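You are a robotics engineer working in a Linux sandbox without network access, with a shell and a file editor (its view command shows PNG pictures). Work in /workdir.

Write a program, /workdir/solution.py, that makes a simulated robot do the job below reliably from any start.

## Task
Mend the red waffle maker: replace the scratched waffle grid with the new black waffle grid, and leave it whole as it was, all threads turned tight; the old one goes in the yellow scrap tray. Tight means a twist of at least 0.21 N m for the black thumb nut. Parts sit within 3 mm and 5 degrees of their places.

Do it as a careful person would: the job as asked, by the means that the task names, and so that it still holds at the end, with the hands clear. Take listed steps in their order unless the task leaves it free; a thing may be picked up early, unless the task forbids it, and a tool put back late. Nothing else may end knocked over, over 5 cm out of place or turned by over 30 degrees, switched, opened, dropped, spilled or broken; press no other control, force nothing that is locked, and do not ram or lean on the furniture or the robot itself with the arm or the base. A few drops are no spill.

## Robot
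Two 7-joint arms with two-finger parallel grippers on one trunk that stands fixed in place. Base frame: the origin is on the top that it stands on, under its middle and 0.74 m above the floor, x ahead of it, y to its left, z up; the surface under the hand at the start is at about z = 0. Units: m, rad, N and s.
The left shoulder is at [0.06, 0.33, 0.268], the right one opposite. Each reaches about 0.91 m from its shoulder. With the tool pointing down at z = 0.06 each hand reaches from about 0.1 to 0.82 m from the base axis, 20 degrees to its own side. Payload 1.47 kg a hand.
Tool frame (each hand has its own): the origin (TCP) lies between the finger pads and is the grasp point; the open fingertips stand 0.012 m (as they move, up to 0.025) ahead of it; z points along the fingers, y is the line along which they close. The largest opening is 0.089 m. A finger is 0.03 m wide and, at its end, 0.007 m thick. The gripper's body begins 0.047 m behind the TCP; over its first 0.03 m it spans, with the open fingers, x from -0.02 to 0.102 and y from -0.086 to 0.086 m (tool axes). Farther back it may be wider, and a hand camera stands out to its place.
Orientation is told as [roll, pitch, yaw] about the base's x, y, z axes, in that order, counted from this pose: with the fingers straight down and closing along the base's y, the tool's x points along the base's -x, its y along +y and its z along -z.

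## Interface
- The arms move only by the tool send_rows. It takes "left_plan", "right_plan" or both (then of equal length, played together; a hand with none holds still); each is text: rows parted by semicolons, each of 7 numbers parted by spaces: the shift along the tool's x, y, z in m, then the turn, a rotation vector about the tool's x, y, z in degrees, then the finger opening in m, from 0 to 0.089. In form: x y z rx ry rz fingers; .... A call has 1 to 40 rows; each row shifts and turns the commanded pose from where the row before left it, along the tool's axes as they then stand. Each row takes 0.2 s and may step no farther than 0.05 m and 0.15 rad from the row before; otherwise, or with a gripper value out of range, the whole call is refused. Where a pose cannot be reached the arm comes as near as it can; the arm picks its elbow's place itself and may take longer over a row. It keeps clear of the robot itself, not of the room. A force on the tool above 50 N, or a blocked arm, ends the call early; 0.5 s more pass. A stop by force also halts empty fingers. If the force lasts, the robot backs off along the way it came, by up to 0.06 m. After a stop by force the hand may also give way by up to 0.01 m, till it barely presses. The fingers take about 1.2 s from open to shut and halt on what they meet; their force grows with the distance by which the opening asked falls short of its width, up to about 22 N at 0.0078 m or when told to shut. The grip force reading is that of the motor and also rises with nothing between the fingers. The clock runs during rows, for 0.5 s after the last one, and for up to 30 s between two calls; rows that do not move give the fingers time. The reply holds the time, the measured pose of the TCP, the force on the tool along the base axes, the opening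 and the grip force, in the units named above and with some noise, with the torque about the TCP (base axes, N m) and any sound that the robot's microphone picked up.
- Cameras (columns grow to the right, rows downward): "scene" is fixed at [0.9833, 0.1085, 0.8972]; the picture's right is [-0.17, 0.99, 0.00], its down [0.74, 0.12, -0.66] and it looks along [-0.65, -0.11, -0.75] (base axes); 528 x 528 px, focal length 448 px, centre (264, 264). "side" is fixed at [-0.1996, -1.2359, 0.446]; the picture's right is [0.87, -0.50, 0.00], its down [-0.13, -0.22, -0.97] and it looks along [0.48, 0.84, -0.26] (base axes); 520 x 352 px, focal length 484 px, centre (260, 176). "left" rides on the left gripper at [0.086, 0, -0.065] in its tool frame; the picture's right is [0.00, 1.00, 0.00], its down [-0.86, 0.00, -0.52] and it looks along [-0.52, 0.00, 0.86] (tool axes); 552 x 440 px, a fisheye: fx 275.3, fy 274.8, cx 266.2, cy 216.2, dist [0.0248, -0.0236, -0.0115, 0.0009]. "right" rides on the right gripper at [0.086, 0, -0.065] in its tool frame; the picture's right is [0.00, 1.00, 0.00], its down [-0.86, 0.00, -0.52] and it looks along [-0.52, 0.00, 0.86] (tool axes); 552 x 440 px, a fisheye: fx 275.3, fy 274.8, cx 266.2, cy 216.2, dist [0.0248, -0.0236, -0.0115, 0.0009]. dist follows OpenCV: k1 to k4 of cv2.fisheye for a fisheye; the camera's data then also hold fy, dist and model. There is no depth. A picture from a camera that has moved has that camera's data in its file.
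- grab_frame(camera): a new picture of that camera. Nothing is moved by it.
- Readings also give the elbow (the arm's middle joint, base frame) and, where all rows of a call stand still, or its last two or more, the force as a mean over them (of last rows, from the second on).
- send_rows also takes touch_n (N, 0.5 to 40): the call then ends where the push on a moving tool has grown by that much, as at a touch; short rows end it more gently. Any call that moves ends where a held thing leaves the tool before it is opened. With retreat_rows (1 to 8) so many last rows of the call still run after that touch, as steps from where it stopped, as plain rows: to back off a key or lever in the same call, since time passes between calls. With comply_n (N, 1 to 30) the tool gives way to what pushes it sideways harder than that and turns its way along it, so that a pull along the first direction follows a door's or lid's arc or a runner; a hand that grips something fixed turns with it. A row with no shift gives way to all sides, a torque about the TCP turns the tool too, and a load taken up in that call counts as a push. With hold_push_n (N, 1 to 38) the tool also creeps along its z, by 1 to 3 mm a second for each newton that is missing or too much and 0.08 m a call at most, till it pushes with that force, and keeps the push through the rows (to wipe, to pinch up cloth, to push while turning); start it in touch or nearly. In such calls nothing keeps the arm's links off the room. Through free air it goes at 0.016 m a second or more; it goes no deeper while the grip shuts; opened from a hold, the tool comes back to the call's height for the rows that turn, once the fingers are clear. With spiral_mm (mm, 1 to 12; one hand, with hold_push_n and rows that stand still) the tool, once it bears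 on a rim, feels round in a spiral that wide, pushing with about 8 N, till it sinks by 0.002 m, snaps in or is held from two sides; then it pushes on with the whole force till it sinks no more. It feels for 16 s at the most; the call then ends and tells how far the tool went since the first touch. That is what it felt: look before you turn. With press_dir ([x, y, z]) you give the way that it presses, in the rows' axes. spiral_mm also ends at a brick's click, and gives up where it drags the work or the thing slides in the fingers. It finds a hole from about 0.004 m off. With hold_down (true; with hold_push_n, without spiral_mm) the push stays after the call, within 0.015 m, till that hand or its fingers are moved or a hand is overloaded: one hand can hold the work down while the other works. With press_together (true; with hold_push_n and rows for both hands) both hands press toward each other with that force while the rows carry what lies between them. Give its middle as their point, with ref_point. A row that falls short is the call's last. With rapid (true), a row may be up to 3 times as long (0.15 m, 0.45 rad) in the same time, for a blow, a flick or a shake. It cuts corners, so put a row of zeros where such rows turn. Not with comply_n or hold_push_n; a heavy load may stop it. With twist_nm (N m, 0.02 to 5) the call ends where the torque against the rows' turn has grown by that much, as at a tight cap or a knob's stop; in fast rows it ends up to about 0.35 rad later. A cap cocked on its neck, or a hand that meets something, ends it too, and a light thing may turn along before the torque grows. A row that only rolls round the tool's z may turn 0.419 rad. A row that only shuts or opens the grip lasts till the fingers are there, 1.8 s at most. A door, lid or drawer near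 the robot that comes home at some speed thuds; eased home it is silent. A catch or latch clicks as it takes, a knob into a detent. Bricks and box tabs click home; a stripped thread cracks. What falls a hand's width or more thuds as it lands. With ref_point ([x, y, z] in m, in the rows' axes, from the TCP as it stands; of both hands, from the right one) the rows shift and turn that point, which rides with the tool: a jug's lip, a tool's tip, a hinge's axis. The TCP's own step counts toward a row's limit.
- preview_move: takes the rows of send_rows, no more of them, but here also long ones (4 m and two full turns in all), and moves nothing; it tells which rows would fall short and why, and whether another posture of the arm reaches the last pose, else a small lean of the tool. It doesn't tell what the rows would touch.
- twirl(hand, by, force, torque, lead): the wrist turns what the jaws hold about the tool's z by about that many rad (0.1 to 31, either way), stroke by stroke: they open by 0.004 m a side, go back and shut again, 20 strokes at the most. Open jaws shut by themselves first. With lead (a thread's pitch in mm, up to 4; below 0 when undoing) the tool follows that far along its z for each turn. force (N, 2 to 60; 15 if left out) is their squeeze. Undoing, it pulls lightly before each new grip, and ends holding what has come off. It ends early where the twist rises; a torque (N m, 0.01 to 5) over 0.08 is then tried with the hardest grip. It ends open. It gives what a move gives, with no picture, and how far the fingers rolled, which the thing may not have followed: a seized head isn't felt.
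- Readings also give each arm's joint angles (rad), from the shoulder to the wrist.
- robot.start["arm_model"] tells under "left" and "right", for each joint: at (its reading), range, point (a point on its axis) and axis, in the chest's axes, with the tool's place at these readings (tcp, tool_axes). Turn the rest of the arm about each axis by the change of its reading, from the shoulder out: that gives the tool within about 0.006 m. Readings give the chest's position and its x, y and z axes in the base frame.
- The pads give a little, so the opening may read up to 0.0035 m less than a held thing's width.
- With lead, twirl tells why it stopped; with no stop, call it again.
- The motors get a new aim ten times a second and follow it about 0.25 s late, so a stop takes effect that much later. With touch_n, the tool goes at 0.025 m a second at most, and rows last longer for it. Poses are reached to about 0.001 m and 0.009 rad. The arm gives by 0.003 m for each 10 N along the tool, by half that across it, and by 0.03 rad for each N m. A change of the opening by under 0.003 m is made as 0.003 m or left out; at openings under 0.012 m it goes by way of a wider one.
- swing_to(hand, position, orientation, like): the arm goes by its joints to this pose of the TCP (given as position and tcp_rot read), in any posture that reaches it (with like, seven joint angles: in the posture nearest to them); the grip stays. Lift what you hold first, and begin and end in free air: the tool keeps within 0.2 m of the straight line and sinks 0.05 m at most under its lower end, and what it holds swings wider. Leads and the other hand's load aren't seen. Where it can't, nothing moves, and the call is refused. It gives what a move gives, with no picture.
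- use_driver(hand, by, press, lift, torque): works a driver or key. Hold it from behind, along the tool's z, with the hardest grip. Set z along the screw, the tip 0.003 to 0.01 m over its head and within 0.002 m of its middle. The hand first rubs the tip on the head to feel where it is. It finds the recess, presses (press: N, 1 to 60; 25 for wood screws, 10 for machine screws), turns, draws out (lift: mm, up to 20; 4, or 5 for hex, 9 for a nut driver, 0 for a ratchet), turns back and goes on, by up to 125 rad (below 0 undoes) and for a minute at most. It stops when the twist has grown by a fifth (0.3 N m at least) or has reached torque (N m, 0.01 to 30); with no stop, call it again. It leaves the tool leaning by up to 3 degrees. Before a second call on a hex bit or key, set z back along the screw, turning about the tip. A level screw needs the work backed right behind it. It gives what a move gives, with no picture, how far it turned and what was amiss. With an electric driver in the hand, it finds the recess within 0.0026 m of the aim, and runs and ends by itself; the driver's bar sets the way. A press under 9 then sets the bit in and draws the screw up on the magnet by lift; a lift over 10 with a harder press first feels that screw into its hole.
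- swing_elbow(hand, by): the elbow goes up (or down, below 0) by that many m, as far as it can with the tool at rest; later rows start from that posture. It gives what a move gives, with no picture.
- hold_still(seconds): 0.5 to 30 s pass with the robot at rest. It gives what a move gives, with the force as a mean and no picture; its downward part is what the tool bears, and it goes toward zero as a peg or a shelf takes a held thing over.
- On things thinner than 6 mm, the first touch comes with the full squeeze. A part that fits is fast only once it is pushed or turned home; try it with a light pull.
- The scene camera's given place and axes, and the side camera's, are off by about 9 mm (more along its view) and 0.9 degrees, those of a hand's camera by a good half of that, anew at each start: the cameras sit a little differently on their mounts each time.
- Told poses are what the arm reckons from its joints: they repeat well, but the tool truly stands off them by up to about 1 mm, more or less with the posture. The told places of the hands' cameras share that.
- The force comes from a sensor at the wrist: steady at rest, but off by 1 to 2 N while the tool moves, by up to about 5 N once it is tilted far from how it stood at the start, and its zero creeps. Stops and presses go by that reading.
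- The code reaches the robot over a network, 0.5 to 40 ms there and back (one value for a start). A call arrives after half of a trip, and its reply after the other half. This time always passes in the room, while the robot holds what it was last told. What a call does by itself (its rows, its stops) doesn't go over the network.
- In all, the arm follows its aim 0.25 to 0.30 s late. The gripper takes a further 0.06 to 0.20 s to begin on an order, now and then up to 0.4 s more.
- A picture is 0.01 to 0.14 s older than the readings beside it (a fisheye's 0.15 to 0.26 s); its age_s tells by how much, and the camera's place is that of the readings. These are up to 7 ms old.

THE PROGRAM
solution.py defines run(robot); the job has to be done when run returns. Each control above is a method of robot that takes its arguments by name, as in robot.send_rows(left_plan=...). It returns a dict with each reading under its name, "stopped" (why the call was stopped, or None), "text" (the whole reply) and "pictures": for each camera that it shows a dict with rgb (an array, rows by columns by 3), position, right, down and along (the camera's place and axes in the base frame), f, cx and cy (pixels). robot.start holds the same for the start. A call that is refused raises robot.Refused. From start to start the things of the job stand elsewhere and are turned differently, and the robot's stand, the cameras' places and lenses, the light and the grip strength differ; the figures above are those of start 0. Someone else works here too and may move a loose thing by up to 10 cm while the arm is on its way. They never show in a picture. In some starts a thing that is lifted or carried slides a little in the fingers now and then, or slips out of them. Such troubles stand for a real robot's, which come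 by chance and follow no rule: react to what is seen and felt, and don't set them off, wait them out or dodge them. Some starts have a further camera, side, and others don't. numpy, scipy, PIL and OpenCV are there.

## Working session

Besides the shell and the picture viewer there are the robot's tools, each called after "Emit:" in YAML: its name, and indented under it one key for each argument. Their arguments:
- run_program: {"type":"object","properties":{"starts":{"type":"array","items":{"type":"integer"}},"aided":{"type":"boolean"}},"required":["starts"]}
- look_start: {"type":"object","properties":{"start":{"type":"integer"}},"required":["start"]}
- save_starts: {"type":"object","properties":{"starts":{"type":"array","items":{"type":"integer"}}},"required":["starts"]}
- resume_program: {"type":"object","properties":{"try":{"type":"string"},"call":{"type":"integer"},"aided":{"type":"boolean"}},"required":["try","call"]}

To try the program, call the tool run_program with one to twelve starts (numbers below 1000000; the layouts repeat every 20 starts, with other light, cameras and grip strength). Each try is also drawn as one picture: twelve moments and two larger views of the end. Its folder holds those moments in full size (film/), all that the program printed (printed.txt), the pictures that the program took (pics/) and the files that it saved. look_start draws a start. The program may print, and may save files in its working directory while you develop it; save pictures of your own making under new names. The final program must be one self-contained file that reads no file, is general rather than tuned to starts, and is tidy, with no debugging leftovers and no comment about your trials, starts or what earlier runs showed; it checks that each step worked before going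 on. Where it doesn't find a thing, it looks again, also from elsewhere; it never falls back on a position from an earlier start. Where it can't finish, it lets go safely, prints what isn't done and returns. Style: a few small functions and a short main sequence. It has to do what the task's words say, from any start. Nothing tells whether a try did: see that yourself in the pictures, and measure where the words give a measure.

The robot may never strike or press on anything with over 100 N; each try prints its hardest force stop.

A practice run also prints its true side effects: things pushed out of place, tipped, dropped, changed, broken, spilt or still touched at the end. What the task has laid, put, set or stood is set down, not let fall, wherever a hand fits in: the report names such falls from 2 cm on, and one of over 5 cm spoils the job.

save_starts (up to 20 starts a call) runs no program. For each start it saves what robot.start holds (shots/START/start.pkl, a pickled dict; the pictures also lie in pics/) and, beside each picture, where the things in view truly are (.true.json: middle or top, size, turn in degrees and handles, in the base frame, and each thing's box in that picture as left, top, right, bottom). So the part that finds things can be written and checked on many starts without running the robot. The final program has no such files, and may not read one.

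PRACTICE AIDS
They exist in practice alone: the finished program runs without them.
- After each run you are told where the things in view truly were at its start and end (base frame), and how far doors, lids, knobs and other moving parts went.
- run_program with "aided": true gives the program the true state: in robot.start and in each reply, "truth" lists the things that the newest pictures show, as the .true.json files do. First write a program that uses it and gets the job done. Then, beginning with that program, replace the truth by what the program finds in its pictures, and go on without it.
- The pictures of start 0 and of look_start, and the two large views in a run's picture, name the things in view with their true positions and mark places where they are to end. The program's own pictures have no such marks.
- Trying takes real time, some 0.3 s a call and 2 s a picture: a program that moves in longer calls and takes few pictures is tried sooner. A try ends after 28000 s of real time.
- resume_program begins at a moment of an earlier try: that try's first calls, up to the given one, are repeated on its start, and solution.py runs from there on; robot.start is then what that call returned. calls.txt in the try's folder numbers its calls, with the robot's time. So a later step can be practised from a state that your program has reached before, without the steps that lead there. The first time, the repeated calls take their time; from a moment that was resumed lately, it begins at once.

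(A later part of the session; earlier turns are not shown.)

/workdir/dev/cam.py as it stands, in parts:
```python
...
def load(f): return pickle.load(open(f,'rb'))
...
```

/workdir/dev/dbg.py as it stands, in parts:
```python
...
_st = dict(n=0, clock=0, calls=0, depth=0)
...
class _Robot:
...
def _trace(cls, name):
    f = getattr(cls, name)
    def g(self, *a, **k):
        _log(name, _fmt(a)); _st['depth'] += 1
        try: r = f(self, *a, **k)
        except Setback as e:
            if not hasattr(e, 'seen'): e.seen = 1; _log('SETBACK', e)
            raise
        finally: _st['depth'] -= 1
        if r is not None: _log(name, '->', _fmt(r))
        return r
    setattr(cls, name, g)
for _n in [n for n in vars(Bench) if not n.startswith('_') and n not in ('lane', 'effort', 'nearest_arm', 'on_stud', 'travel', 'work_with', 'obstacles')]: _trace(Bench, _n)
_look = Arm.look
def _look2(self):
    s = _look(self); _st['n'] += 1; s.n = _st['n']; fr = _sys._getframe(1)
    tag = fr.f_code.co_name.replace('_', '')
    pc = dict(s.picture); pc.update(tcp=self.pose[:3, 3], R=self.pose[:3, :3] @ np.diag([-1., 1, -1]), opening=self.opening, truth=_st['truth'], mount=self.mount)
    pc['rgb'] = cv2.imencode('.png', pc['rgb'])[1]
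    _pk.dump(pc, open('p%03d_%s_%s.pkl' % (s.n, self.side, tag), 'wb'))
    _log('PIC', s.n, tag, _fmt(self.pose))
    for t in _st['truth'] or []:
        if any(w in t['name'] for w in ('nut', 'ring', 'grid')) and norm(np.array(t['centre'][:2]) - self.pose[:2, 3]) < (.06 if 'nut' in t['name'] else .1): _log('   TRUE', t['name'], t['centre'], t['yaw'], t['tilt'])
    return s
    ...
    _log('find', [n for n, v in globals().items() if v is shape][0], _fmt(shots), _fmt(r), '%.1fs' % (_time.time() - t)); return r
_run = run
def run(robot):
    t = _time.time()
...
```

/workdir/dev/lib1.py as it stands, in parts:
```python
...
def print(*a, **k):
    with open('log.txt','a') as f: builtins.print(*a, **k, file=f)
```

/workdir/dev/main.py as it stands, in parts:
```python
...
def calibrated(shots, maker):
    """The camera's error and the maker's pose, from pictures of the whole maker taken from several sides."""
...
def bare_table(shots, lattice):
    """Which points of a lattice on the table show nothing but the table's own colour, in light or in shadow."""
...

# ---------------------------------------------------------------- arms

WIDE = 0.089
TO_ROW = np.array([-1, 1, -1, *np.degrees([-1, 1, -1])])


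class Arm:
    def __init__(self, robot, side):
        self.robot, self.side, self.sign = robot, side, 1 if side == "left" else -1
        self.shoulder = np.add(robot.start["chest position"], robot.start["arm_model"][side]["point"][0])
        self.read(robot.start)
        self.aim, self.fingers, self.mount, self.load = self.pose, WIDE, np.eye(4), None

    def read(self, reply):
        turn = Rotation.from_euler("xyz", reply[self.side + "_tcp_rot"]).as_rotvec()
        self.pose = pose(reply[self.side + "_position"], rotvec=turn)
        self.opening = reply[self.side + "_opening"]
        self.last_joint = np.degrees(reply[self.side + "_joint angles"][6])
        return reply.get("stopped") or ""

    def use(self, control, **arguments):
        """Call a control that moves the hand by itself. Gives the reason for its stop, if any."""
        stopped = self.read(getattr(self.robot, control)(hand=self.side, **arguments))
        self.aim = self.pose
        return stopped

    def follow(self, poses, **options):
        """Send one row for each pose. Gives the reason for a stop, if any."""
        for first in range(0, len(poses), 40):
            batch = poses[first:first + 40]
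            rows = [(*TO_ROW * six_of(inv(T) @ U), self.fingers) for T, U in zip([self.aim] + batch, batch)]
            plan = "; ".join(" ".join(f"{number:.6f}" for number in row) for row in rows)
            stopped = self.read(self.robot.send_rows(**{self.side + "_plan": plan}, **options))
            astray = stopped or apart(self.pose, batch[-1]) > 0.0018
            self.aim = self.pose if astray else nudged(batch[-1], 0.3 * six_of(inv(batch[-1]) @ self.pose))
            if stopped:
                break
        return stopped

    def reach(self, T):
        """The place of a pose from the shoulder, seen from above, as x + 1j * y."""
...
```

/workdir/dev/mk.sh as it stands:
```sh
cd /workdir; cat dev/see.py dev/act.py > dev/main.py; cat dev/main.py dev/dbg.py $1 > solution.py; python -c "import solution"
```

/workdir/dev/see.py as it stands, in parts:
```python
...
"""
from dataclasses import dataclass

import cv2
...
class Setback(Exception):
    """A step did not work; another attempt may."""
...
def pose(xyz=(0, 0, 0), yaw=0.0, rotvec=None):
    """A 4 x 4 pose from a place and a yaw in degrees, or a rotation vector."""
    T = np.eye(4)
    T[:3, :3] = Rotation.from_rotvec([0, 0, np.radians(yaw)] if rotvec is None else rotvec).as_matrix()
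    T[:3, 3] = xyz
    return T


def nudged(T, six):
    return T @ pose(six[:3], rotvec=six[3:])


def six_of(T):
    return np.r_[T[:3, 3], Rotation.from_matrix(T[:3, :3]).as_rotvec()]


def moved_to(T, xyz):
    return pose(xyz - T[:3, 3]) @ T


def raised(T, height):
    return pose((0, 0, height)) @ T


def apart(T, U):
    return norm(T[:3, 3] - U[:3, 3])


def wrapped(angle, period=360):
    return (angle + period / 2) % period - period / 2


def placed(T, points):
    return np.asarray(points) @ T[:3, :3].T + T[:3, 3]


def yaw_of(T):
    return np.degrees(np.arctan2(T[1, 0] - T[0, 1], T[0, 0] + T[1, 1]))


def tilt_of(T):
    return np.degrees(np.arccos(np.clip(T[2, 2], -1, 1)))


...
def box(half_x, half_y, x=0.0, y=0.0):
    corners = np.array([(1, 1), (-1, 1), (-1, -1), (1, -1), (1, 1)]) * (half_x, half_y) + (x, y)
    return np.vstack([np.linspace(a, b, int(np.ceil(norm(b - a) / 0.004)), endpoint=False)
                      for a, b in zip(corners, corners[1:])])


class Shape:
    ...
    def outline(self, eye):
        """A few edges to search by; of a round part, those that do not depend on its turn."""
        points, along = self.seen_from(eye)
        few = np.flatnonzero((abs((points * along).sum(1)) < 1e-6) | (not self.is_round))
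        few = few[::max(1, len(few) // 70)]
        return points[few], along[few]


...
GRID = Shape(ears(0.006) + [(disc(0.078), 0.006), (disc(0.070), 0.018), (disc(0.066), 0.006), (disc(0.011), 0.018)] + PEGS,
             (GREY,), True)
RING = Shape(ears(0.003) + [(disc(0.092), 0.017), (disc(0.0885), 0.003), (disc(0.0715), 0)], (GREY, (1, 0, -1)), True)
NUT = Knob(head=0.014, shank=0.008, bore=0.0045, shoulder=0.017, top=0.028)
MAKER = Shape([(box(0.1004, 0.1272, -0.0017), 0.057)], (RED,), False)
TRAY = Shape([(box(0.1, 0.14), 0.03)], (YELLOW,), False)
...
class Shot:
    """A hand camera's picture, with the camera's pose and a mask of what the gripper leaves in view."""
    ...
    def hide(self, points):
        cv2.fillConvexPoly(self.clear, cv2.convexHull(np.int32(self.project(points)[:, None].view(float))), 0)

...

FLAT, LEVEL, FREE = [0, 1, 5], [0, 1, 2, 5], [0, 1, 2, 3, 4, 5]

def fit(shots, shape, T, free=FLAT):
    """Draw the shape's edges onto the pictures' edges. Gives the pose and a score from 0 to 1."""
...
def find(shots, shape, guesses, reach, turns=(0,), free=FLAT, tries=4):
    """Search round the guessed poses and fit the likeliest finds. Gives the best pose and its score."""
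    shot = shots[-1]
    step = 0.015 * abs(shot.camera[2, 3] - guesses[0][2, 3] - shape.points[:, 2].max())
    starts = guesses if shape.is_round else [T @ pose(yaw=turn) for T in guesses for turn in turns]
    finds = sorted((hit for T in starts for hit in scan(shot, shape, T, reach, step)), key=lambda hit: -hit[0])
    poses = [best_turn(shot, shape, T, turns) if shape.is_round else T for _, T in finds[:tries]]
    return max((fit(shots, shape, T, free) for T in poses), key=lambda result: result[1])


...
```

View /workdir/tmp/m.png

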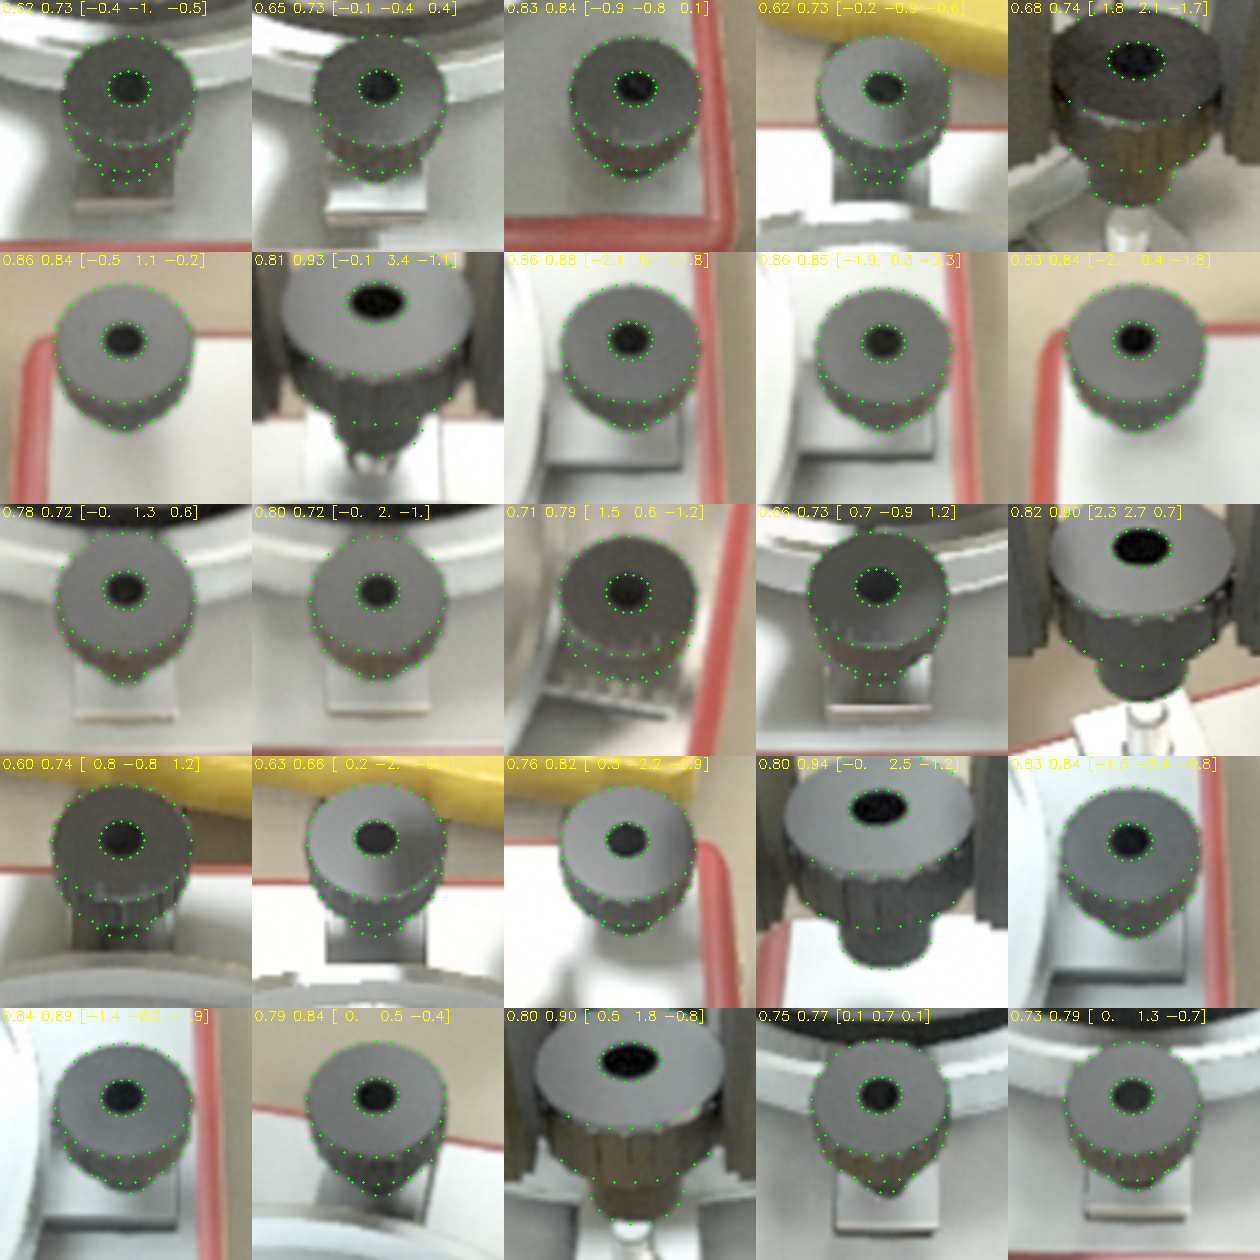

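```bash
cd /workdir && cp dev/act.py dev/act_v1.py && python - <<'E'
s=open('dev/see.py').read()
s=s.replace('from dataclasses import dataclass\n','from contextlib import suppress\nfrom dataclasses import dataclass, field\n')
s=s.replace('shank=0.008, bore=0.0045','shank=0.0077, bore=0.0042')
s=s.replace('''def nudged(T, six):''','''def pitched(angle):
    return pose(rotvec=(0, np.radians(angle), 0))


def nudged(T, six):''')
s=s.replace('''    step = 0.015 * abs(shot.camera[2, 3] - guesses[0][2, 3] - shape.points[:, 2].max())''','''    step = 0.015 * min(abs(shot.camera[2, 3] - T[2, 3]) + 0.1 * apart(shot.camera, T) for T in guesses)''')
open('dev/see.py','w').write(s)

a=open('dev/act.py').read()
head=a[:a.index('# ---------------------------------------------------------------- arms')]
body='''# ---------------------------------------------------------------- arms

WIDE = 0.089
TO_ROW = np.array([-1, 1, -1, *np.degrees([-1, 1, -1])])
REST_JOINTS = [-0.7, -0.3, 0, 2.3, 0, 1.2, -1.9]


class Arm:
    def __init__(self, robot, side):
        self.robot, self.side, self.sign = robot, side, 1 if side == "left" else -1
        self.shoulder = np.add(robot.start["chest position"], robot.start["arm_model"][side]["point"][0])
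        self.read(robot.start)
        self.aim, self.fingers, self.mount, self.load = self.pose, WIDE, np.eye(4), None

    def read(self, reply):
        turn = Rotation.from_euler("xyz", reply[self.side + "_tcp_rot"]).as_rotvec()
        self.pose = pose(reply[self.side + "_position"], rotvec=turn)
        self.opening = reply[self.side + "_opening"]
        self.joints = np.degrees(reply[self.side + "_joint angles"])

    def call(self, control, **arguments):
        """Call a control that moves the arm. Gives the reason for its stop, if any."""
        try:
            reply = getattr(self.robot, control)(**arguments)
        except self.robot.Refused as refusal:
            raise Setback(f"a move was refused ({refusal})") from refusal
        self.read(reply)
        self.aim = self.pose
        return reply.get("stopped") or ""

    def use(self, control, **arguments):
        return self.call(control, hand=self.side, **arguments)

    def follow(self, poses, **options):
        """Send one row for each pose. Gives the reason for a stop, if any."""
        for first in range(0, len(poses), 40):
            batch = poses[first:first + 40]
            rows = [(*TO_ROW * six_of(inv(T) @ U), self.fingers) for T, U in zip([self.aim] + batch, batch)]
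            plan = "; ".join(" ".join(f"{number:.6f}" for number in row) for row in rows)
            stopped = self.call("send_rows", **{self.side + "_plan": plan}, **options)
            if stopped:
                break
            if apart(self.pose, batch[-1]) < 0.0018:
                self.aim = nudged(batch[-1], 0.3 * six_of(inv(batch[-1]) @ self.pose))
        return stopped

    def reach(self, T):
        """Where the wrist stands from the shoulder at this pose, seen from above, as x + 1j * y."""
        return complex(*(placed(T, (0, 0, 0.2)) - self.shoulder)[:2])

    def within_reach(self, T):
        shift = self.reach(T) * (np.clip(abs(self.reach(T)), 0.2, 0.67) / abs(self.reach(T)) - 1)
        return pose((shift.real, shift.imag, 0)) @ T

    def wrist(self, T):
        """About where the last joint stands at this pose, in degrees."""
        return wrapped(self.sign * (yaw_of(T) - np.angle(self.reach(T), deg=True)) - 180)

    def path(self, target, step):
        """Poses on the straight way to the target, turning the way round that the wrist allows."""
        turn = wrapped(yaw_of(target) - yaw_of(self.aim))
        if abs(turn) > 20 or apart(target, self.aim) > 0.15:
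            swing = np.angle(self.reach(target) / self.reach(self.aim), deg=True)
            turn += 360 * round((self.sign * (self.wrist(target) - self.joints[6]) + swing - turn) / 360)
        start, end = (six_of(T @ pose(yaw=-yaw_of(T))) for T in (self.aim, target))
        count = 1 + int(max(apart(self.aim, target) / step, (np.radians(abs(turn)) + norm((end - start)[3:])) / 0.13))
        return [nudged(np.eye(4), start + (end - start) * share) @ pose(yaw=yaw_of(self.aim) + turn * share)
                for share in np.arange(1, count + 1) / count]

    def go(self, target, step=0.04):
        """Move through free air."""
        for _ in range(3):
            stopped = self.follow(self.path(target, step) + [target])
            if stopped or apart(self.pose, target) < 0.0025:
                break
        if stopped or apart(self.pose, target) > 0.01:
            raise Setback(stopped or f"the {self.side} hand does not get there")

    def feel(self, target, force=3, step=0.003):
        """Move slowly until a touch. Gives how far short of the target the hand is."""
        self.follow(self.path(target, step), touch_n=force)
        return apart(self.pose, target)

    def raise_elbow(self):
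        """Keep the elbow over the line from shoulder to hand, where the joints have most room."""
        if abs(self.joints[4]) > 15 and tilt_of(self.pose) < 10:
            self.use("swing_elbow", by=0.2)

    def grip(self, opening):
        self.fingers = opening
        self.follow([self.aim] * 4)

    def holds(self, part):
        return abs(self.opening - part.kind.width) < 0.003

    def look(self):
        self.follow([self.aim])
        picture = self.robot.grab_frame(camera=self.side)["pictures"][self.side]
        return Shot(picture, self.mount, self.pose, self.opening)


# ---------------------------------------------------------------- the parts and their places

def all_round(count, z=0.0, tilt=0):
    """Poses at one height and tilt that face evenly all round."""
    return [pose((0, 0, z), 360 * i / count) @ pitched(tilt) for i in range(count)]


def levels(*heights):
    return [pose((0, 0, z)) for z in heights]


@dataclass(eq=False)
class Kind:
    shape: Shape
    sure: float                 # the least score of a true find
    free: list                  # the ways in which its pose can vary
    lies: list                  # poses in which to look for it
    ends: list = ()             # poses in which it may be set down on a goal
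    grips: list = ()            # hand poses in its frame, in pairs, the best first
    width: float = 0            # between the shut fingers
    gap: float = 0              # the opening on the way to it
    slides: list = ()           # the ways in which a slide in the fingers can be seen


@dataclass(eq=False)
class Part:
    name: str
    kind: Kind
    pose: np.ndarray = None
    lost: bool = True
    in_hand: np.ndarray = None
    failed_grips: list = field(default_factory=list)


FLAT_OR_PROPPED = levels(0, 0.018, 0.062, 0.074, 0.084) + all_round(6, 0.075, 12) + all_round(8, 0.04, 22)
GRID_KIND = Kind(GRID, 0.5, FREE, FLAT_OR_PROPPED, all_round(2), width=0.022, gap=0.027, slides=FREE,
                 grips=[pose((0, 0, 0.0342), yaw) for yaw in (0, 180, 90, 270)])
RING_KIND = Kind(RING, 0.5, FREE, FLAT_OR_PROPPED, all_round(2), width=0.005, gap=0.014, slides=NO_SPIN,
                 grips=[pose(yaw=around + half) @ pose((-0.0903, 0, 0.0295), yaw)
                        for around in (0, 45, -45) for yaw in (90, -90) for half in (0, 180)])
UPRIGHT = Kind(NUT, 0.5, SHIFT, levels(0, 0.057, 0.071, 0.08), all_round(12), width=0.028, gap=0.045, slides=[2],
               grips=[pose((0, 0, 0.0415), yaw) for yaw in (90, 270, 0, 180)])
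ON_SIDE = Kind(NUT, 0.5, NO_SPIN, all_round(12, 0.009, 75) + all_round(12, 0.066, 75), all_round(12),
               width=0.028, gap=0.04, slides=NO_SPIN,
               grips=[pose((0, 0, 0.0225)) @ pitched(-lean) @ pose((0, 0, 0.0205), yaw)
                      for lean in (45, 30, 58) for yaw in (0, 180)])
ON_HEAD = Kind(NUT, 0.5, SHIFT, all_round(1, 0.028, 180) + all_round(1, 0.085, 180),
               [T @ spin for T in all_round(8, 0.019, 100) for spin in all_round(4)], width=0.0154, gap=0.026, slides=NO_SPIN,
               grips=[T @ pose((-0.005, 0, 0.0245), yaw) for lean, depth, yaw in ((50, 0.007, 180), (30, 0.01, 0))
                      for T in all_round(4, depth, 180 - lean)])
MAKER_KIND, TRAY_KIND = Kind(MAKER, 0.42, FLAT, levels(0)), Kind(TRAY, 0.55, FLAT, levels(0))

GRID_SEAT, RING_SEAT, TRAY_FLOOR = levels(0.062, 0.068, 0.004)
NUT_SEATS = [pose((0, y, 0.071)) for y in (0.11, -0.11)]
NUT_RESTS = [pose((-0.085, y, 0.057)) for y in (0.11, -0.11)]
STUD_TOP, THREAD_PITCH_MM, THREAD_LENGTH, TORQUE = 0.083, 1.25, 0.008, 0.28
LID = np.array([(0.111 + 0.375 * up + 0.927 * back, side * max(0.04, np.sqrt(max(0.087 ** 2 - (up - 0.111) ** 2, 0))),
                 0.101 + 0.927 * up - 0.375 * back)
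                for up in np.arange(0, 0.25, 0.01) for side in np.linspace(-1, 1, 9) for back in (-0.02, 0.02)])
GRIPPER_BODY = (-0.11, -0.086, 0.047), (0.03, 0.086, 0.25)


def clearance(points, low, high):
    """How far the nearest of the points lies outside a box."""
    return np.maximum(low - points, points - high).max(1).min()


class Bench:
    """The two arms and what is known of the things on the table."""

    def __init__(self, robot):
        self.left, self.right = self.arms = Arm(robot, "left"), Arm(robot, "right")
        self.arm = self.right
        self.maker, self.tray = Part("waffle maker", MAKER_KIND), Part("scrap tray", TRAY_KIND)
        self.old, self.new = Part("scratched grid", GRID_KIND), Part("new grid", GRID_KIND)
        self.ring = Part("drip ring", RING_KIND)
        self.nuts = [Part("left thumb nut", UPRIGHT), Part("right thumb nut", UPRIGHT)]
        self.parts = [self.maker, self.tray, self.old, self.new, self.ring, *self.nuts]

    def others(self, part):
        return [other for other in self.parts if other is not part and not other.lost]

    # ------------------------------------------------------------ getting about

    def travel(self, target, fingers=WIDE, height=0.17, step=0.04):
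        """Take the working hand up, along the free lane in front of the open lid, and down to the target."""
        arm = self.arm
        (x0, y0, z0), (x1, y1, z1), (x, y, _) = arm.aim[:3, 3], target[:3, 3], self.maker.pose[:3, 3]
        z0, z1 = max(z0, height), max(z1, height)
        first, second = arm.aim, target
        if arm.load:
            first = second = arm.aim if abs(y0 - y) < abs(y1 - y) else target
            x -= max(0, placed(first @ arm.load.in_hand, arm.load.kind.shape.points)[:, 0].max() - first[0, 3] - 0.092)
        else:
            first, second = pose(yaw=yaw_of(first)), pose(yaw=yaw_of(second))
        stops = [moved_to(first, (x, y0, z0)), moved_to(second, (x, y1, z1))] if abs(y1 - y0) > 0.13 else []
        if z0 > arm.aim[2, 3] + 0.002:
            arm.go(moved_to(arm.aim, (x0, y0, z0)), step)
        arm.fingers = fingers
        for stop in [*map(arm.within_reach, stops), moved_to(target, (x1, y1, z1))]:
            if apart(stop, target) > 0.002:
                arm.raise_elbow()
                arm.go(stop, step)
        arm.raise_elbow()
        arm.go(target, step)

    def view_from(self, xyz, yaw):
        """A picture from this place, or as near as the working hand gets; the yaw is mirrored for the right hand."""
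        arm = self.arm
        self.travel(arm.within_reach(pose(xyz, arm.sign * yaw)))
        return arm.look()

    def withdraw(self):
        """Park the working hand at its own side, with the arm untwisted."""
        arm = self.arm
        place, yaw = [float(self.maker.pose[0, 3]) - 0.03, 0.58 * arm.sign, 0.3], 110 * arm.sign
        self.travel(pose(place, yaw))
        if abs(arm.joints[2]) > 45:
            arm.use("swing_to", position=place, orientation=[0, 0, float(np.radians(yaw))], like=REST_JOINTS)

    def work_with(self, arm):
        if arm is not self.arm:
            self.withdraw()
        self.arm = arm

    def work_near(self, xyz):
        if abs(self.arm.reach(pose(xyz))) > 0.55:
            self.work_with(min(self.arms, key=lambda arm: abs(arm.reach(pose(xyz)))))

    # ------------------------------------------------------------ finding things

    def find_maker(self):
        """Find the maker roughly, by its grid and its steel plate, from where the hands are and then from elsewhere."""
        for shift in (0, 0.15, -0.3, 0.45):
            for arm in self.arms:
                if shift:
                    arm.go(moved_to(arm.aim, (*arm.aim[:2, 3], 0.38)))
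                    arm.go(pose((0.33, arm.sign * np.clip(arm.sign * arm.aim[1, 3] + shift, 0.12, 0.5), 0.38), 30 * arm.sign))
                shot = arm.look()
                guesses = [pose((*arm.pose[:2, 3], z)) for z in (0.05, 0.062, 0.074)]
                grid, score = find([shot], GRID, guesses, 0.3, range(-45, 45, 2), LEVEL)
                if score > 0.45 and fit([shot], MAKER, grid @ inv(GRID_SEAT))[1] > 0.35:
                    self.maker.pose, self.maker.lost = raised(grid, -grid[2, 3]), False
                    return
        raise Setback("the waffle maker is not to be seen")

    def calibrate(self, arm):
        """Work out how the camera sits on this hand."""
        self.work_with(arm)
        views = (0, 0, 0.24, 40), (0, 0.11, 0.17, 90), (0, -0.11, 0.17, 90), (-0.02, 0, 0.19, 180), (-0.01, 0, 0.17, 260)
        shots = [self.view_from(placed(self.maker.pose, xyz), yaw) for *xyz, yaw in views]
        mount, maker = calibrated(shots, self.maker.pose)
        checks = [fit([shot], GRID, maker @ GRID_SEAT) for shot in shots]
        if any(score < 0.4 or apart(grid, maker @ GRID_SEAT) > 0.002 for grid, score in checks):
            raise Setback(f"the pictures of the {arm.side} camera do not agree with each other")
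        arm.mount, self.maker.pose = mount, maker

    def survey(self):
        """Find everything before anything is taken apart."""
        self.find_maker()
        for self.arm in self.arms:
            self.withdraw()
        for arm, part in ((self.right, self.tray), (self.left, self.new)):
            self.calibrate(arm)
            part.pose = self.maker.pose @ pose((-0.03, 0.3 * arm.sign, 0))
        for part, seat in zip((self.old, self.ring, *self.nuts), (GRID_SEAT, RING_SEAT, *NUT_SEATS)):
            part.pose, part.lost = self.maker.pose @ seat, False
        self.search(self.tray)
        self.search(self.new)

    def accept(self, part, kind, T, score):
        """Take a find as the part's pose, unless it is doubtful."""
        part.lost = score < kind.sure
        if kind is MAKER_KIND:
            T = T @ pose(yaw=180 * (T[0, 0] < 0))
        if kind is ON_SIDE:
            T = pose(T[:3, 3], np.degrees(np.arctan2(T[1, 2], T[0, 2]))) @ pitched(tilt_of(T))
        if not part.lost:
            part.kind, part.pose = kind, T
        return not part.lost

    def spot(self, part, shots):
        """Find the part in these pictures, at or near its known pose."""
        kind = part.kind
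        guesses = [raised(part.pose, rise) for rise in ((0, -0.006, 0.006) if 2 in kind.free else (0,))]
        turns = range(-6, 7, 2) if 5 in kind.free else (0,)
        return self.accept(part, kind, *find(shots, kind.shape, guesses, 0.012, turns, kind.free))

    def close_look(self, part):
        """Measure the part under the hand; a nut is too small to show its height from one side only."""
        arm = self.arm
        if part not in self.nuts:
            return self.spot(part, [arm.look()])
        view = pose(placed(part.pose, (0, 0, 0.014)) + (0, 0, 0.09), yaw_of(arm.aim))
        shots = []
        for turn in (-80 * arm.sign * np.sign(arm.wrist(view) or 1), 0):
            arm.go(view @ pose(yaw=turn))
            shots.append(arm.look())
        return self.spot(part, shots)

    def search(self, part):
        """Look for a part from above: round the place where it was last, then from farther and farther along."""
        last = part.pose
        kinds = (UPRIGHT, ON_SIDE, ON_HEAD) if part in self.nuts else (part.kind,)
        turns = (0,) if part in self.nuts else range(-90, 90, 3)
        for shift, yaw in ((0, 60), (0, 170), (0.15, 40), (-0.15, 40), (0.3, 120), (-0.3, 120), (0.6, 60), (-0.6, 60)):
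            view = self.maker.pose[0, 3], np.clip(last[1, 3] + shift, -0.65, 0.65), 0.24
            self.work_near(view)
            shot = self.view_from(view, yaw)
            for other in self.others(part):
                if other.kind.shape is part.kind.shape:
                    shot.hide(placed(other.pose, other.kind.shape.points * 1.1))
            middle = pose((last[0, 3], view[1], 0))
            finds = [(kind, *find([shot], kind.shape, [middle @ T for T in kind.lies], 0.22, turns, kind.free, 8))
                     for kind in kinds]
            if self.accept(part, *max(finds, key=lambda found: found[2])) and (len(kinds) == 1 or self.close_look(part)):
                return
        part.pose = last
        raise Setback(f"the {part.name} is not to be seen")

    def inspect(self, base):
        """Measure the maker or the tray with the working hand, from straight above."""
        for _ in range(3):
            if self.spot(base, [self.view_from((*base.pose[:2, 3], 0.21), 20 if base is self.maker else 110)]):
                return
            self.search(base)
        raise Setback(f"the {base.name} can not be measured")

    def check_load(self, base=None):
        """See how the part sits in the fingers, and that the base under it has not been moved."""
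        arm, part, kind = self.arm, self.arm.load, self.arm.load.kind
        shot = arm.look()
        if not arm.holds(part):
            raise Setback(f"the {part.name} has slipped out")
        known = arm.pose @ part.in_hand
        T, score = find([shot], kind.shape, [raised(known, rise) for rise in (0, 0.003, -0.003, -0.006, -0.009)],
                        0.008 * (0 in kind.slides), range(-8, 9, 2) if 5 in kind.slides else (0,), kind.slides)
        if score < kind.sure or (kind is UPRIGHT and apart(T, known) > 0.003):
            raise Setback(f"the {part.name} sits askew in the fingers")
        if part not in self.nuts:
            part.in_hand = inv(arm.pose) @ T
        if base:
            shot.hide(placed(T, kind.shape.outline((0, 0, 1))[0] * 1.06))
            seen, score = fit([shot], base.kind.shape, base.pose)
            if score < 0.7 * base.kind.sure or apart(seen, base.pose) > 0.006:
                raise Setback(f"the {base.name} has been moved")

    def free_spot(self):
        """A bare place on the table, on the new grid's side of the maker, with room for the ring."""
        side = np.sign(placed(inv(self.maker.pose), self.new.pose[:3, 3])[1])
        x, y = np.meshgrid(np.arange(-0.2, 0.42, 0.005), np.arange(0.1, 0.7, 0.005))
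        lattice = placed(self.maker.pose, np.dstack([x, side * y, 0 * x]))
        shots = []
        for along, yaw in ((0.3, 90), (0.3, 270), (0.42, 20), (0.22, 20)):
            view = placed(self.maker.pose, (0.08, side * along, 0.26))
            self.work_near(view)
            shots.append(self.view_from(view, yaw))
            room = cv2.distanceTransform(np.pad(bare_table(shots, lattice), 1), cv2.DIST_L2, 5)[1:-1, 1:-1] * 0.005
            merit = 8 * np.minimum(room, 0.15) - np.hypot(x, y) - 9 * ((x > 0.26) | (x < 0.05) | (y < 0.27))
            if len(shots) > 1 and room.flat[merit.argmax()] > 0.125:
                return moved_to(self.maker.pose, lattice.reshape(-1, 3)[merit.argmax()])
        raise Setback("there is no room on the table")

    # ------------------------------------------------------------ handling things

    def effort(self, arm, hand, gap, obstacles):
        """How awkward this hand pose is for the arm."""
        points, half, reach = placed(inv(hand), obstacles), gap / 2 + 0.007, abs(arm.reach(hand))
        room = min(clearance(points, *GRIPPER_BODY) - 0.004, placed(hand, GRIPPER_BODY[0])[2] - 0.008,
                   clearance(points, (-0.015, -half, -0.02), (0.015, half, 0.047)))
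        return (0.185 / reach) ** 12 + (reach / 0.66) ** 12 + (arm.wrist(hand) / 160) ** 12 + (room < 0) * (5 - 500 * room)

    def choose_grip(self, part, goal):
        """The arm, the grip's rank and the way to set the part down that take the least effort."""
        kind = part.kind
        obstacles = np.vstack([placed(other.pose, other.kind.shape.points) for other in self.others(part)]
                              + [placed(self.maker.pose, LID)])

        def total(option):
            arm, rank, end = option
            take, put = part.pose @ kind.grips[rank], goal @ end @ kind.grips[rank]
            return (self.effort(arm, take, kind.gap, obstacles) + self.effort(arm, put, kind.gap, obstacles)
                    + 0.1 * (rank // 2) + 0.05 * (arm is not self.arm) + 0.5 * part.failed_grips.count((arm, rank))
                    + 0.0005 * abs(arm.wrist(put) - arm.wrist(take)) + (max(tilt_of(take), tilt_of(put)) / 60) ** 8)

        return min(((arm, rank, end) for arm in self.arms for rank in range(len(kind.grips)) for end in kind.ends), key=total)

    def reach_for(self, part, goal):
        """Bring open fingers round the part. Gives the way to set it down that suits the grip."""
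        arm, rank, end = self.choose_grip(part, goal)
        grip = part.kind.grips[rank]
        self.work_with(arm)
        part.failed_grips.append((arm, rank))
        self.travel(part.pose @ grip @ pose((0, 0, 0.06)), part.kind.gap)
        if self.close_look(part):
            hand = (part.pose if tilt_of(part.pose) > 3 else pose(part.pose[:3, 3], yaw_of(part.pose))) @ grip
            arm.go(hand @ pose((0, 0, 0.035)))
            if arm.feel(hand) > 0.004:
                raise Setback(f"the fingers do not get round the {part.name}")
            part.in_hand = inv(arm.pose) @ hand @ inv(grip)
        part.failed_grips.pop()
        if part.lost:
            raise Setback(f"the {part.name} is no longer where it was")
        return end

    def on_stud(self, part):
        return part.kind is UPRIGHT and any(apart(part.pose, self.maker.pose @ seat) < 0.011 for seat in NUT_SEATS)

    def pick_up(self, part, goal):
        """Grip the part, unscrewing it if it is on a stud, and lift it clear. Gives the pose that it is to end in."""
        for _ in range(8):
            end, arm = self.reach_for(part, goal), self.arm
            if not self.on_stud(part) or "come off" in arm.use("twirl", by=-31, force=20, lead=-THREAD_PITCH_MM):
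                break
        else:
            raise Setback(f"the {part.name} does not come off")
        arm.load = part
        arm.grip(0)
        if not arm.holds(part):
            raise Setback(f"the fingers missed the {part.name}")
        arm.go(raised(arm.aim, 0.012 if part in self.nuts else 0.03), 0.004)
        self.check_load()
        return goal @ end

    def carry(self, goal):
        """Hold the part over the goal, just clear of the studs and of all else on the maker."""
        part = self.arm.load
        height, step = (0.095, 0.01) if part.kind is UPRIGHT else (0.11, 0.025)
        over = raised(goal @ inv(part.in_hand), height - goal[2, 3])
        self.travel(over, 0, over[2, 3], step)

    def lower(self, goal, **touch):
        """Lower the part onto the goal until it bears. Gives how far over the goal that was."""
        arm = self.arm
        hand = goal @ inv(arm.load.in_hand)
        arm.go(raised(hand, arm.aim[2, 3] - hand[2, 3]), 0.01)
        return arm.feel(raised(hand, -0.008), **touch) - 0.008

    def slip_over_studs(self, goal):
        """Lower the part lightly over the studs; where it lands on their ends, try again a little farther aside."""
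        arm, part = self.arm, self.arm.load
        for count in range(24):
            aside = 0.0004 * np.sqrt(count) * np.exp(2.4j * count)
            trial = goal @ pose((aside.real, aside.imag, 0), 0.15 * np.sqrt(count) * np.sin(1.7 * count))
            if self.lower(trial, force=1.8, step=0.001) < (0.0028 if part in self.nuts else 0.007):
                return
            arm.go(raised(arm.aim, STUD_TOP + 0.006 - (arm.pose @ part.in_hand)[2, 3]), 0.004)
            if count % 4 == 3 or not arm.holds(part):
                self.check_load()
        raise Setback(f"the {part.name} does not go over the studs")

    def let_go(self):
        """Open the fingers and draw them back."""
        arm, part = self.arm, self.arm.load
        part.pose, part.lost, arm.load = arm.pose @ part.in_hand, True, None
        if part.kind is UPRIGHT:
            part.pose = moved_to(self.maker.pose, part.pose[:3, 3])
        arm.grip(part.kind.gap)
        arm.go(arm.aim @ pose((0, 0, 0.06)), 0.015)

    def make_ready(self, part):
        """Find the part if it is lost. A toppled nut is stood up where it lies, by a quarter turn at a time."""
        if part.lost:
            self.inspect(self.maker)
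            self.search(part)
        for _ in range(4):
            if part.kind not in (ON_SIDE, ON_HEAD):
                return
            points = placed(part.pose, NUT.points)
            goal = self.pick_up(part, pose((*points[:, :2].mean(0), points[:, 2].min())))
            self.carry(goal)
            self.lower(goal)
            self.let_go()
            self.search(part)
        raise Setback(f"the {part.name} does not stay upright")

    def move(self, part, base, place, over_studs=False):
        """Bring a part to a place on a base, or on the table if there is no base, and see that it is there."""
        self.make_ready(part)
        if base:
            self.work_with(self.choose_grip(part, base.pose @ place)[0])
            self.inspect(base)
        goal = self.pick_up(part, base.pose @ place if base else place)
        self.carry(goal)
        self.check_load(base)
        if over_studs:
            self.slip_over_studs(goal)
        elif self.lower(goal) > 0.01:
            raise Setback(f"something is in the way under the {part.name}")
        self.let_go()
        if not self.close_look(part) or apart(part.pose, goal) > (0.0028 if over_studs else 0.015) or tilt_of(part.pose) > 3:
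            raise Setback(f"the {part.name} is not in its place")

    def screw_on(self, nut, seat):
        """Start the nut on its stud, turn it tight and see that it is down on its seat."""
        self.make_ready(nut)
        if not self.on_stud(nut):
            self.move(nut, self.maker, raised(seat, THREAD_LENGTH), True)
        for _ in range(6):
            self.reach_for(nut, nut.pose)
            if "torque asked" in self.arm.use("twirl", by=31, force=20, lead=THREAD_PITCH_MM, torque=TORQUE):
                self.arm.go(raised(self.arm.aim, 0.06))
                if self.close_look(nut) and abs(nut.pose[2, 3] - seat[2, 3]) < 0.002:
                    return
                break
        self.move(nut, self.maker, NUT_RESTS[self.nuts.index(nut)])
        raise Setback(f"the {nut.name} does not come tight on its seat")

    def back_out(self):
        """Set down what the working hand holds, and take the hand clear."""
        arm, part = self.arm, self.arm.load
        if part and arm.holds(part):
            with suppress(Setback):
                self.carry(moved_to(arm.pose @ part.in_hand, (self.maker.pose @ NUT_RESTS[self.nuts.index(part)])[:3, 3])
                           if part.kind is UPRIGHT else part.pose)
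        with suppress(Setback):
            if part and arm.holds(part):
                arm.feel(raised(arm.aim, -0.15))
            if part:
                self.let_go()
        with suppress(Setback):
            if self.maker.pose is not None:
                self.withdraw()

    def persist(self, step, *arguments):
        """Do a step, starting it anew after each setback."""
        for attempts_left in reversed(range(7)):
            try:
                return step(*arguments)
            except Setback:
                self.back_out()
                if not attempts_left:
                    raise


def run(robot):
    bench = Bench(robot)
    maker, spot = bench.maker, cache(bench.free_spot)
    steps = [("find the parts", bench.survey),
             *[(f"take off the {nut.name}", bench.move, nut, maker, rest) for nut, rest in zip(bench.nuts, NUT_RESTS)],
             ("take off the drip ring", lambda: bench.move(bench.ring, None, spot())),
             ("lay the scratched grid in the scrap tray", bench.move, bench.old, bench.tray, TRAY_FLOOR),
             ("put in the new grid", bench.move, bench.new, maker, GRID_SEAT, True),
             ("put back the drip ring", bench.move, bench.ring, maker, RING_SEAT, True),
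             *[(f"screw the {nut.name} tight", bench.screw_on, nut, seat) for nut, seat in zip(bench.nuts, NUT_SEATS)],
             ("take the hands clear", bench.withdraw)]
    for done, (_, *step) in enumerate(steps):
        try:
            bench.persist(*step)
        except Setback as trouble:
            print(f"Stopped because {trouble}. Not done: {'; '.join(name for name, *_ in steps[done:])}.")
            return
    print("The waffle maker is mended.")
'''
open('dev/act.py','w').write(head+body)
s=open('dev/see.py').read()
s=s.replace('from dataclasses import dataclass, field\n','from dataclasses import dataclass, field\nfrom functools import cache\n')
s=s.replace('FLAT, LEVEL, FREE = [0, 1, 5], [0, 1, 2, 5], [0, 1, 2, 3, 4, 5]','# Ways in which a fit may change a pose: 0 to 2 shift it along its own axes, 3 to 5 turn it about them.\nSHIFT, FLAT, LEVEL, NO_SPIN, FREE = [0, 1, 2], [0, 1, 5], [0, 1, 2, 5], [0, 1, 2, 3, 4], [0, 1, 2, 3, 4, 5]')
open('dev/see.py','w').write(s)
d=open('dev/dbg.py').read()
d=d.replace("('lane', 'effort', 'nearest_arm', 'on_stud', 'travel', 'work_with', 'obstacles')","('others', 'effort', 'work_near', 'on_stud', 'travel', 'work_with', 'view_from', 'accept', 'spot', 'persist')")
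d=d.replace("    setattr(cls, name, g)","    g.__name__ = name; setattr(cls, name, g)")
d=d.replace("    tag = fr.f_code.co_name.replace('_', '')","    while fr.f_code.co_name in ('view_from', '<listcomp>'): fr = fr.f_back\n    tag = fr.f_code.co_name.replace('_', '')")
open('dev/dbg.py','w').write(d)
E
sh dev/mk.sh; python - <<'E'
import sys; sys.path.insert(0,'/workdir/dev')
from main import *
np.set_printoptions(suppress=True,precision=4,linewidth=200)
def show(H): print(' tilt %.0f'%tilt_of(H),'corners',placed(H,[(-.015,0,-.0245),(.015,0,-.0245)]).round(4).tolist(),'body',placed(H,GRIPPER_BODY[0])[2].round(3))
for r in (0,4):
    show(ON_HEAD.lies[0]@ON_HEAD.grips[r])
    for e in ON_HEAD.ends[:4]: show(e@ON_HEAD.grips[r])
    print()
for g in ON_SIDE.grips: show(pose((0,0,.0072))@pitched(69.7)@g); show(g); print()
E
```

```text
 tilt 50 corners [[0.0064, -0.0, 0.0287], [-0.0129, 0.0, 0.0057]] body 0.147
 tilt 130 corners [[0.0005, -0.0, 0.0254], [0.0197, 0.0, 0.0025]] body 0.052
 tilt 84 corners [[-0.0007, -0.0064, 0.0191], [0.022, 0.0129, 0.0151]] body 0.124
 tilt 30 corners [[-0.0018, 0.0, 0.0128], [0.0242, -0.0, 0.0278]] body 0.027
 tilt 84 corners [[-0.0007, 0.0064, 0.0191], [0.022, -0.0129, 0.0151]] body -0.045

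 tilt 30 corners [[-0.0173, 0.0, 0.008], [0.0087, 0.0, 0.023]] body 0.022
 tilt 110 corners [[0.0167, 0.0, -0.0015], [0.0064, 0.0, 0.0267]] body -0.115
 tilt 81 corners [[0.0197, 0.0173, 0.0155], [0.0049, -0.0087, 0.0181]] body -0.067
 tilt 50 corners [[0.0227, 0.0, 0.0326], [0.0034, -0.0, 0.0096]] body 0.151
 tilt 81 corners [[0.0197, -0.0173, 0.0155], [0.0049, 0.0087, 0.0181]] body 0.103

 tilt 25 corners [[0.0058, 0.0, 0.0176], [0.0331, 0.0, 0.0051]] body 0.122
 tilt 45 corners [[-0.0078, 0.0, 0.0091], [0.0134, 0.0, 0.0303]] body -0.008

 tilt 25 corners [[0.0331, -0.0, 0.0051], [0.0058, 0.0, 0.0176]] body 0.03
 tilt 45 corners [[0.0134, -0.0, 0.0303], [-0.0078, 0.0, 0.0091]] body 0.148

 tilt 40 corners [[0.007, 0.0, 0.0215], [0.0301, 0.0, 0.0023]] body 0.137
 tilt 30 corners [[-0.011, 0.0, 0.0115], [0.015, 0.0, 0.0265]] body 0.026

 tilt 40 corners [[0.0301, -0.0, 0.0023], [0.007, 0.0, 0.0215]] body -0.003
 tilt 30 corners [[0.015, -0.0, 0.0265], [-0.011, 0.0, 0.0115]] body 0.136

 tilt 12 corners [[0.0056, 0.0, 0.0141], [0.035, 0.0, 0.008]] body 0.103
 tilt 58 corners [[-0.0046, 0.0, 0.0077], [0.0113, 0.0, 0.0331]] body -0.035

 tilt 12 corners [[0.035, -0.0, 0.008], [0.0056, 0.0, 0.0141]] body 0.059
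 tilt 58 corners [[0.0113, -0.0, 0.0331], [-0.0046, 0.0, 0.0077]] body 0.152
```

```bash
cd /workdir && python - <<'E'
s=open('dev/act.py').read()
s=s.replace("pose((-0.005, 0, 0.0245), yaw)","pose((0.005, 0, 0.0245), yaw)")
s=s.replace("""        view = pose(placed(part.pose, (0, 0, 0.014)) + (0, 0, 0.09), yaw_of(arm.aim))
""","""        x, y, z = placed(part.pose, (0, 0, 0.014))
        view = pose((x, y, max(z + 0.088, 0.125)), yaw_of(arm.aim))
""")
open('dev/act.py','w').write(s)
d=open('dev/dbg.py').read()
d=d.replace("_run = run\n",'''_KINDS = dict(GRID_KIND=GRID_KIND, RING_KIND=RING_KIND, UPRIGHT=UPRIGHT, ON_SIDE=ON_SIDE, ON_HEAD=ON_HEAD, MAKER_KIND=MAKER_KIND, TRAY_KIND=TRAY_KIND)
_persist = Bench.persist
def _persist2(b, *a):
    _pk.dump(dict(parts=[(p.pose, p.lost, [n for n, k in _KINDS.items() if k is p.kind][0]) for p in b.parts], arms=[(m.aim, m.fingers, m.mount) for m in b.arms], arm=b.arm.side), open('state_%d.pkl' % _st['calls'], 'wb'))
    return _persist(b, *a)
Bench.persist = _persist2
def _restore(robot, path):
    r = _Robot(robot); r.start = dict(robot.start)
    r.start.setdefault('arm_model', _pk.load(open('/workdir/shots/0/start.pkl', 'rb'))['arm_model'])
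    b = Bench(r); s = _pk.load(open(path, 'rb'))
    for p, (T, lost, k) in zip(b.parts, s['parts']): p.pose, p.lost, p.kind = T, lost, _KINDS[k]
    for m, v in zip(b.arms, s['arms']): m.aim, m.fingers, m.mount = v
    b.arm = getattr(b, s['arm']); return b
_run = run
''')
open('dev/dbg.py','w').write(d)
E
cat > dev/sum.sh <<'E'
cd /workdir; for d in runs/$1*; do echo == $d $(tail -1 $d/log.txt); grep -E "SETBACK|CRASH" $d/log.txt | sed -E 's/ +/ /g' | cut -c1-130;  grep -E "find MAKER" $d/log.txt | sed -E 's/.* y(.*) t.*/\1/' | tr '\n' ' '; echo;  grep -E "lower ->|slip_over" $d/log.txt | sed -E 's/.*-> //; s/.*slip_over.*/|/' | tr '\n' ' '; echo; done; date
E
sh dev/mk.sh
```

```text
(no output)
```

Emit:
run_program:
  starts: [5,7]
  aided: true

```text
start 5: the program ran to its end; ended at 1305 s after 441 calls; force stops 0; side effects: none; picture: runs/017_start5/film.png
truly, at the start (base frame, m): black waffle grid middle [0.334, 0.229, 0.009], turned -111.0 degrees; batter drip ring middle [0.365, -0.1, 0.077], turned -90.0 degrees; black thumb nut middle [0.365, 0.01, 0.085], turned -90.0 degrees; black thumb nut middle [0.365, -0.21, 0.085], turned -90.0 degrees; scratched waffle grid middle [0.365, -0.1, 0.071], turned -90.0 degrees; scrap top [0.345, -0.457, 0.004], turned -69.0 degrees; red waffle maker lid middle [0.52, -0.1, 0.206], turned to 112.0 degrees (shut 0.0, open 112.0); waffle maker leaflet middle [0.615, -0.444, 0.133], turned -91.0 degrees; red waffle maker middle [0.37, -0.1, 0.055], turned -90.0 degrees; yellow scrap tray middle [0.345, -0.457, 0.015], turned -69.0 degrees
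truly, at the end (base frame, m): black waffle grid middle [0.365, -0.1, 0.071], turned 90.0 degrees; batter drip ring middle [0.364, -0.101, 0.076], turned -90.0 degrees; black thumb nut middle [0.365, 0.01, 0.085], turned 110.0 degrees; black thumb nut middle [0.365, -0.21, 0.085], turned -118.0 degrees; scratched waffle grid middle [0.344, -0.457, 0.013], turned 112.0 degrees; scrap top [0.345, -0.457, 0.004], turned -69.0 degrees; chocolate chip pan middle [0.295, 0.623, 0.03], turned -90.0 degrees; strawberry pan middle [0.295, 0.531, 0.03], turned -90.0 degrees; blueberry pan middle [0.295, 0.715, 0.03], turned -90.0 degrees; topping lid middle [0.44, 0.623, 0.013], turned -90.0 degrees; topping lid middle [0.44, 0.531, 0.013], turned -90.0 degrees; yellow scrap tray middle [0.345, -0.457, 0.015], turned -69.0 degrees; topping lid middle [0.44, 0.715, 0.013], turned -90.0 degrees; waffle maker leaflet middle [0.615, -0.444, 0.133], turned -91.0 degrees; topping cooler leaflet middle [0.634, 0.84, 0.133], turned -90.0 degrees
truly, parts that move: red waffle maker lid turns from 0 (shut) to 112 (open) degrees: 112 at the start, 112 to 112 on the way, 112 at the end
The waffle maker is mended.

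start 7: the program ran to its end; ended at 1384 s after 476 calls; force stops 0; side effects: none; picture: runs/017_start7/film.png
truly, at the start (base frame, m): black waffle grid middle [0.198, 0.108, 0.009], turned 11.0 degrees; batter drip ring middle [0.315, -0.25, 0.077], turned -90.0 degrees; black thumb nut middle [0.315, -0.14, 0.085], turned -90.0 degrees; black thumb nut middle [0.315, -0.36, 0.085], turned -90.0 degrees; scratched waffle grid middle [0.315, -0.25, 0.071], turned -90.0 degrees; scrap top [0.181, -0.557, 0.004], turned -94.0 degrees; red waffle maker lid middle [0.47, -0.25, 0.206], turned to 112.0 degrees (shut 0.0, open 112.0); waffle maker leaflet middle [0.57, -0.589, 0.133], turned -89.0 degrees; red waffle maker middle [0.32, -0.25, 0.055], turned -90.0 degrees; yellow scrap tray middle [0.181, -0.557, 0.015], turned -94.0 degrees
truly, at the end (base frame, m): black waffle grid middle [0.316, -0.25, 0.071], turned -90.0 degrees; batter drip ring middle [0.315, -0.25, 0.076], turned -90.0 degrees; black thumb nut middle [0.315, -0.14, 0.085], turned 143.0 degrees; black thumb nut middle [0.315, -0.36, 0.085], turned 108.0 degrees; scratched waffle grid middle [0.181, -0.557, 0.013], turned -94.0 degrees; scrap top [0.181, -0.557, 0.004], turned -94.0 degrees; blueberry pan middle [0.245, 0.565, 0.03], turned -90.0 degrees; chocolate chip pan middle [0.245, 0.473, 0.03], turned -90.0 degrees; topping lid middle [0.39, 0.565, 0.013], turned -90.0 degrees; yellow scrap tray middle [0.181, -0.557, 0.015], turned -94.0 degrees; topping lid middle [0.39, 0.473, 0.013], turned -90.0 degrees; strawberry pan middle [0.245, 0.381, 0.03], turned -90.0 degrees; waffle maker leaflet middle [0.57, -0.589, 0.133], turned -89.0 degrees;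 topping lid middle [0.39, 0.381, 0.013], turned -90.0 degrees; topping cooler leaflet middle [0.584, 0.69, 0.133], turned -90.0 degrees; red waffle maker lid middle [0.47, -0.25, 0.206], turned to 112.0 degrees (shut 0.0, open 112.0)
truly, parts that move: red waffle maker lid turns from 0 (shut) to 112 (open) degrees: 112 at the start, 112 to 112 on the way, 112 at the end
The waffle maker is mended.
```

```bash
sh /workdir/dev/sum.sh 017
```

```text
== runs/017_start5 441 1305.0 END real 1326 s
0.0 0.1 0.0 0.1 0.1 0.1 
0.0007 0.0014 0.0011 -0.0001 | 0.0003 | 0.0022 | 0.0037 0.0007 | 0.0014 
== runs/017_start7 476 1384.0 END real 1411 s
0.0 -0.0 0.0 0.1 0.0 0.0 
0.0010 0.0012 0.0017 -0.0005 | 0.0000 | 0.0150 0.0013 | 0.0039 0.0040 -0.0000 | 0.0007 
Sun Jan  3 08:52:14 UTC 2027
```

```bash
cd /workdir && ls runs/017_start5/state*; cat > tmp/x3.py <<'E'

def run(robot):
    b=_restore(robot,STATE); nut=b.nuts[0]; rng=np.random.default_rng(SEED)
    for k in range(N):
        xy=[(-0.17,0.13),(-0.08,0.2),(-0.15,0.05),(-0.03,0.19)][k%4]
        try:
            g=b.pick_up(nut,b.maker.pose@pose((*xy,0))); b.carry(g)
            b.arm.go(nudged(b.arm.aim,np.r_[0,0,0,rng.normal(0,.25,2),0])); b.let_go()
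            r=robot.grab_frame(camera='scene'); print(k,[(t['centre'],t['yaw'],t['tilt']) for t in r['truth'] if 'nut' in t['name'] and t['centre'][2]<.08],_st['calls'])
            b.persist(b.move,nut,b.maker,NUT_RESTS[0]); print('  ok',_st['calls'])
        except Exception as e: print('FAIL',_tb.format_exc()[-400:]); break
E
S=$(ls runs/017_start5/state* | sed -E 's/.*_([0-9]+).pkl/\1/' | sort -n | sed -n 3p); echo $S; (cat tmp/x3.py; echo "STATE='/workdir/runs/017_start5/state_$S.pkl'; SEED=0; N=4") > tmp/x.py; sh dev/mk.sh tmp/x.py
```

```text
runs/017_start5/state_0.pkl
runs/017_start5/state_116.pkl
runs/017_start5/state_175.pkl
runs/017_start5/state_212.pkl
runs/017_start5/state_243.pkl
runs/017_start5/state_273.pkl
runs/017_start5/state_300.pkl
runs/017_start5/state_374.pkl
runs/017_start5/state_438.pkl
runs/017_start5/state_63.pkl
116
```

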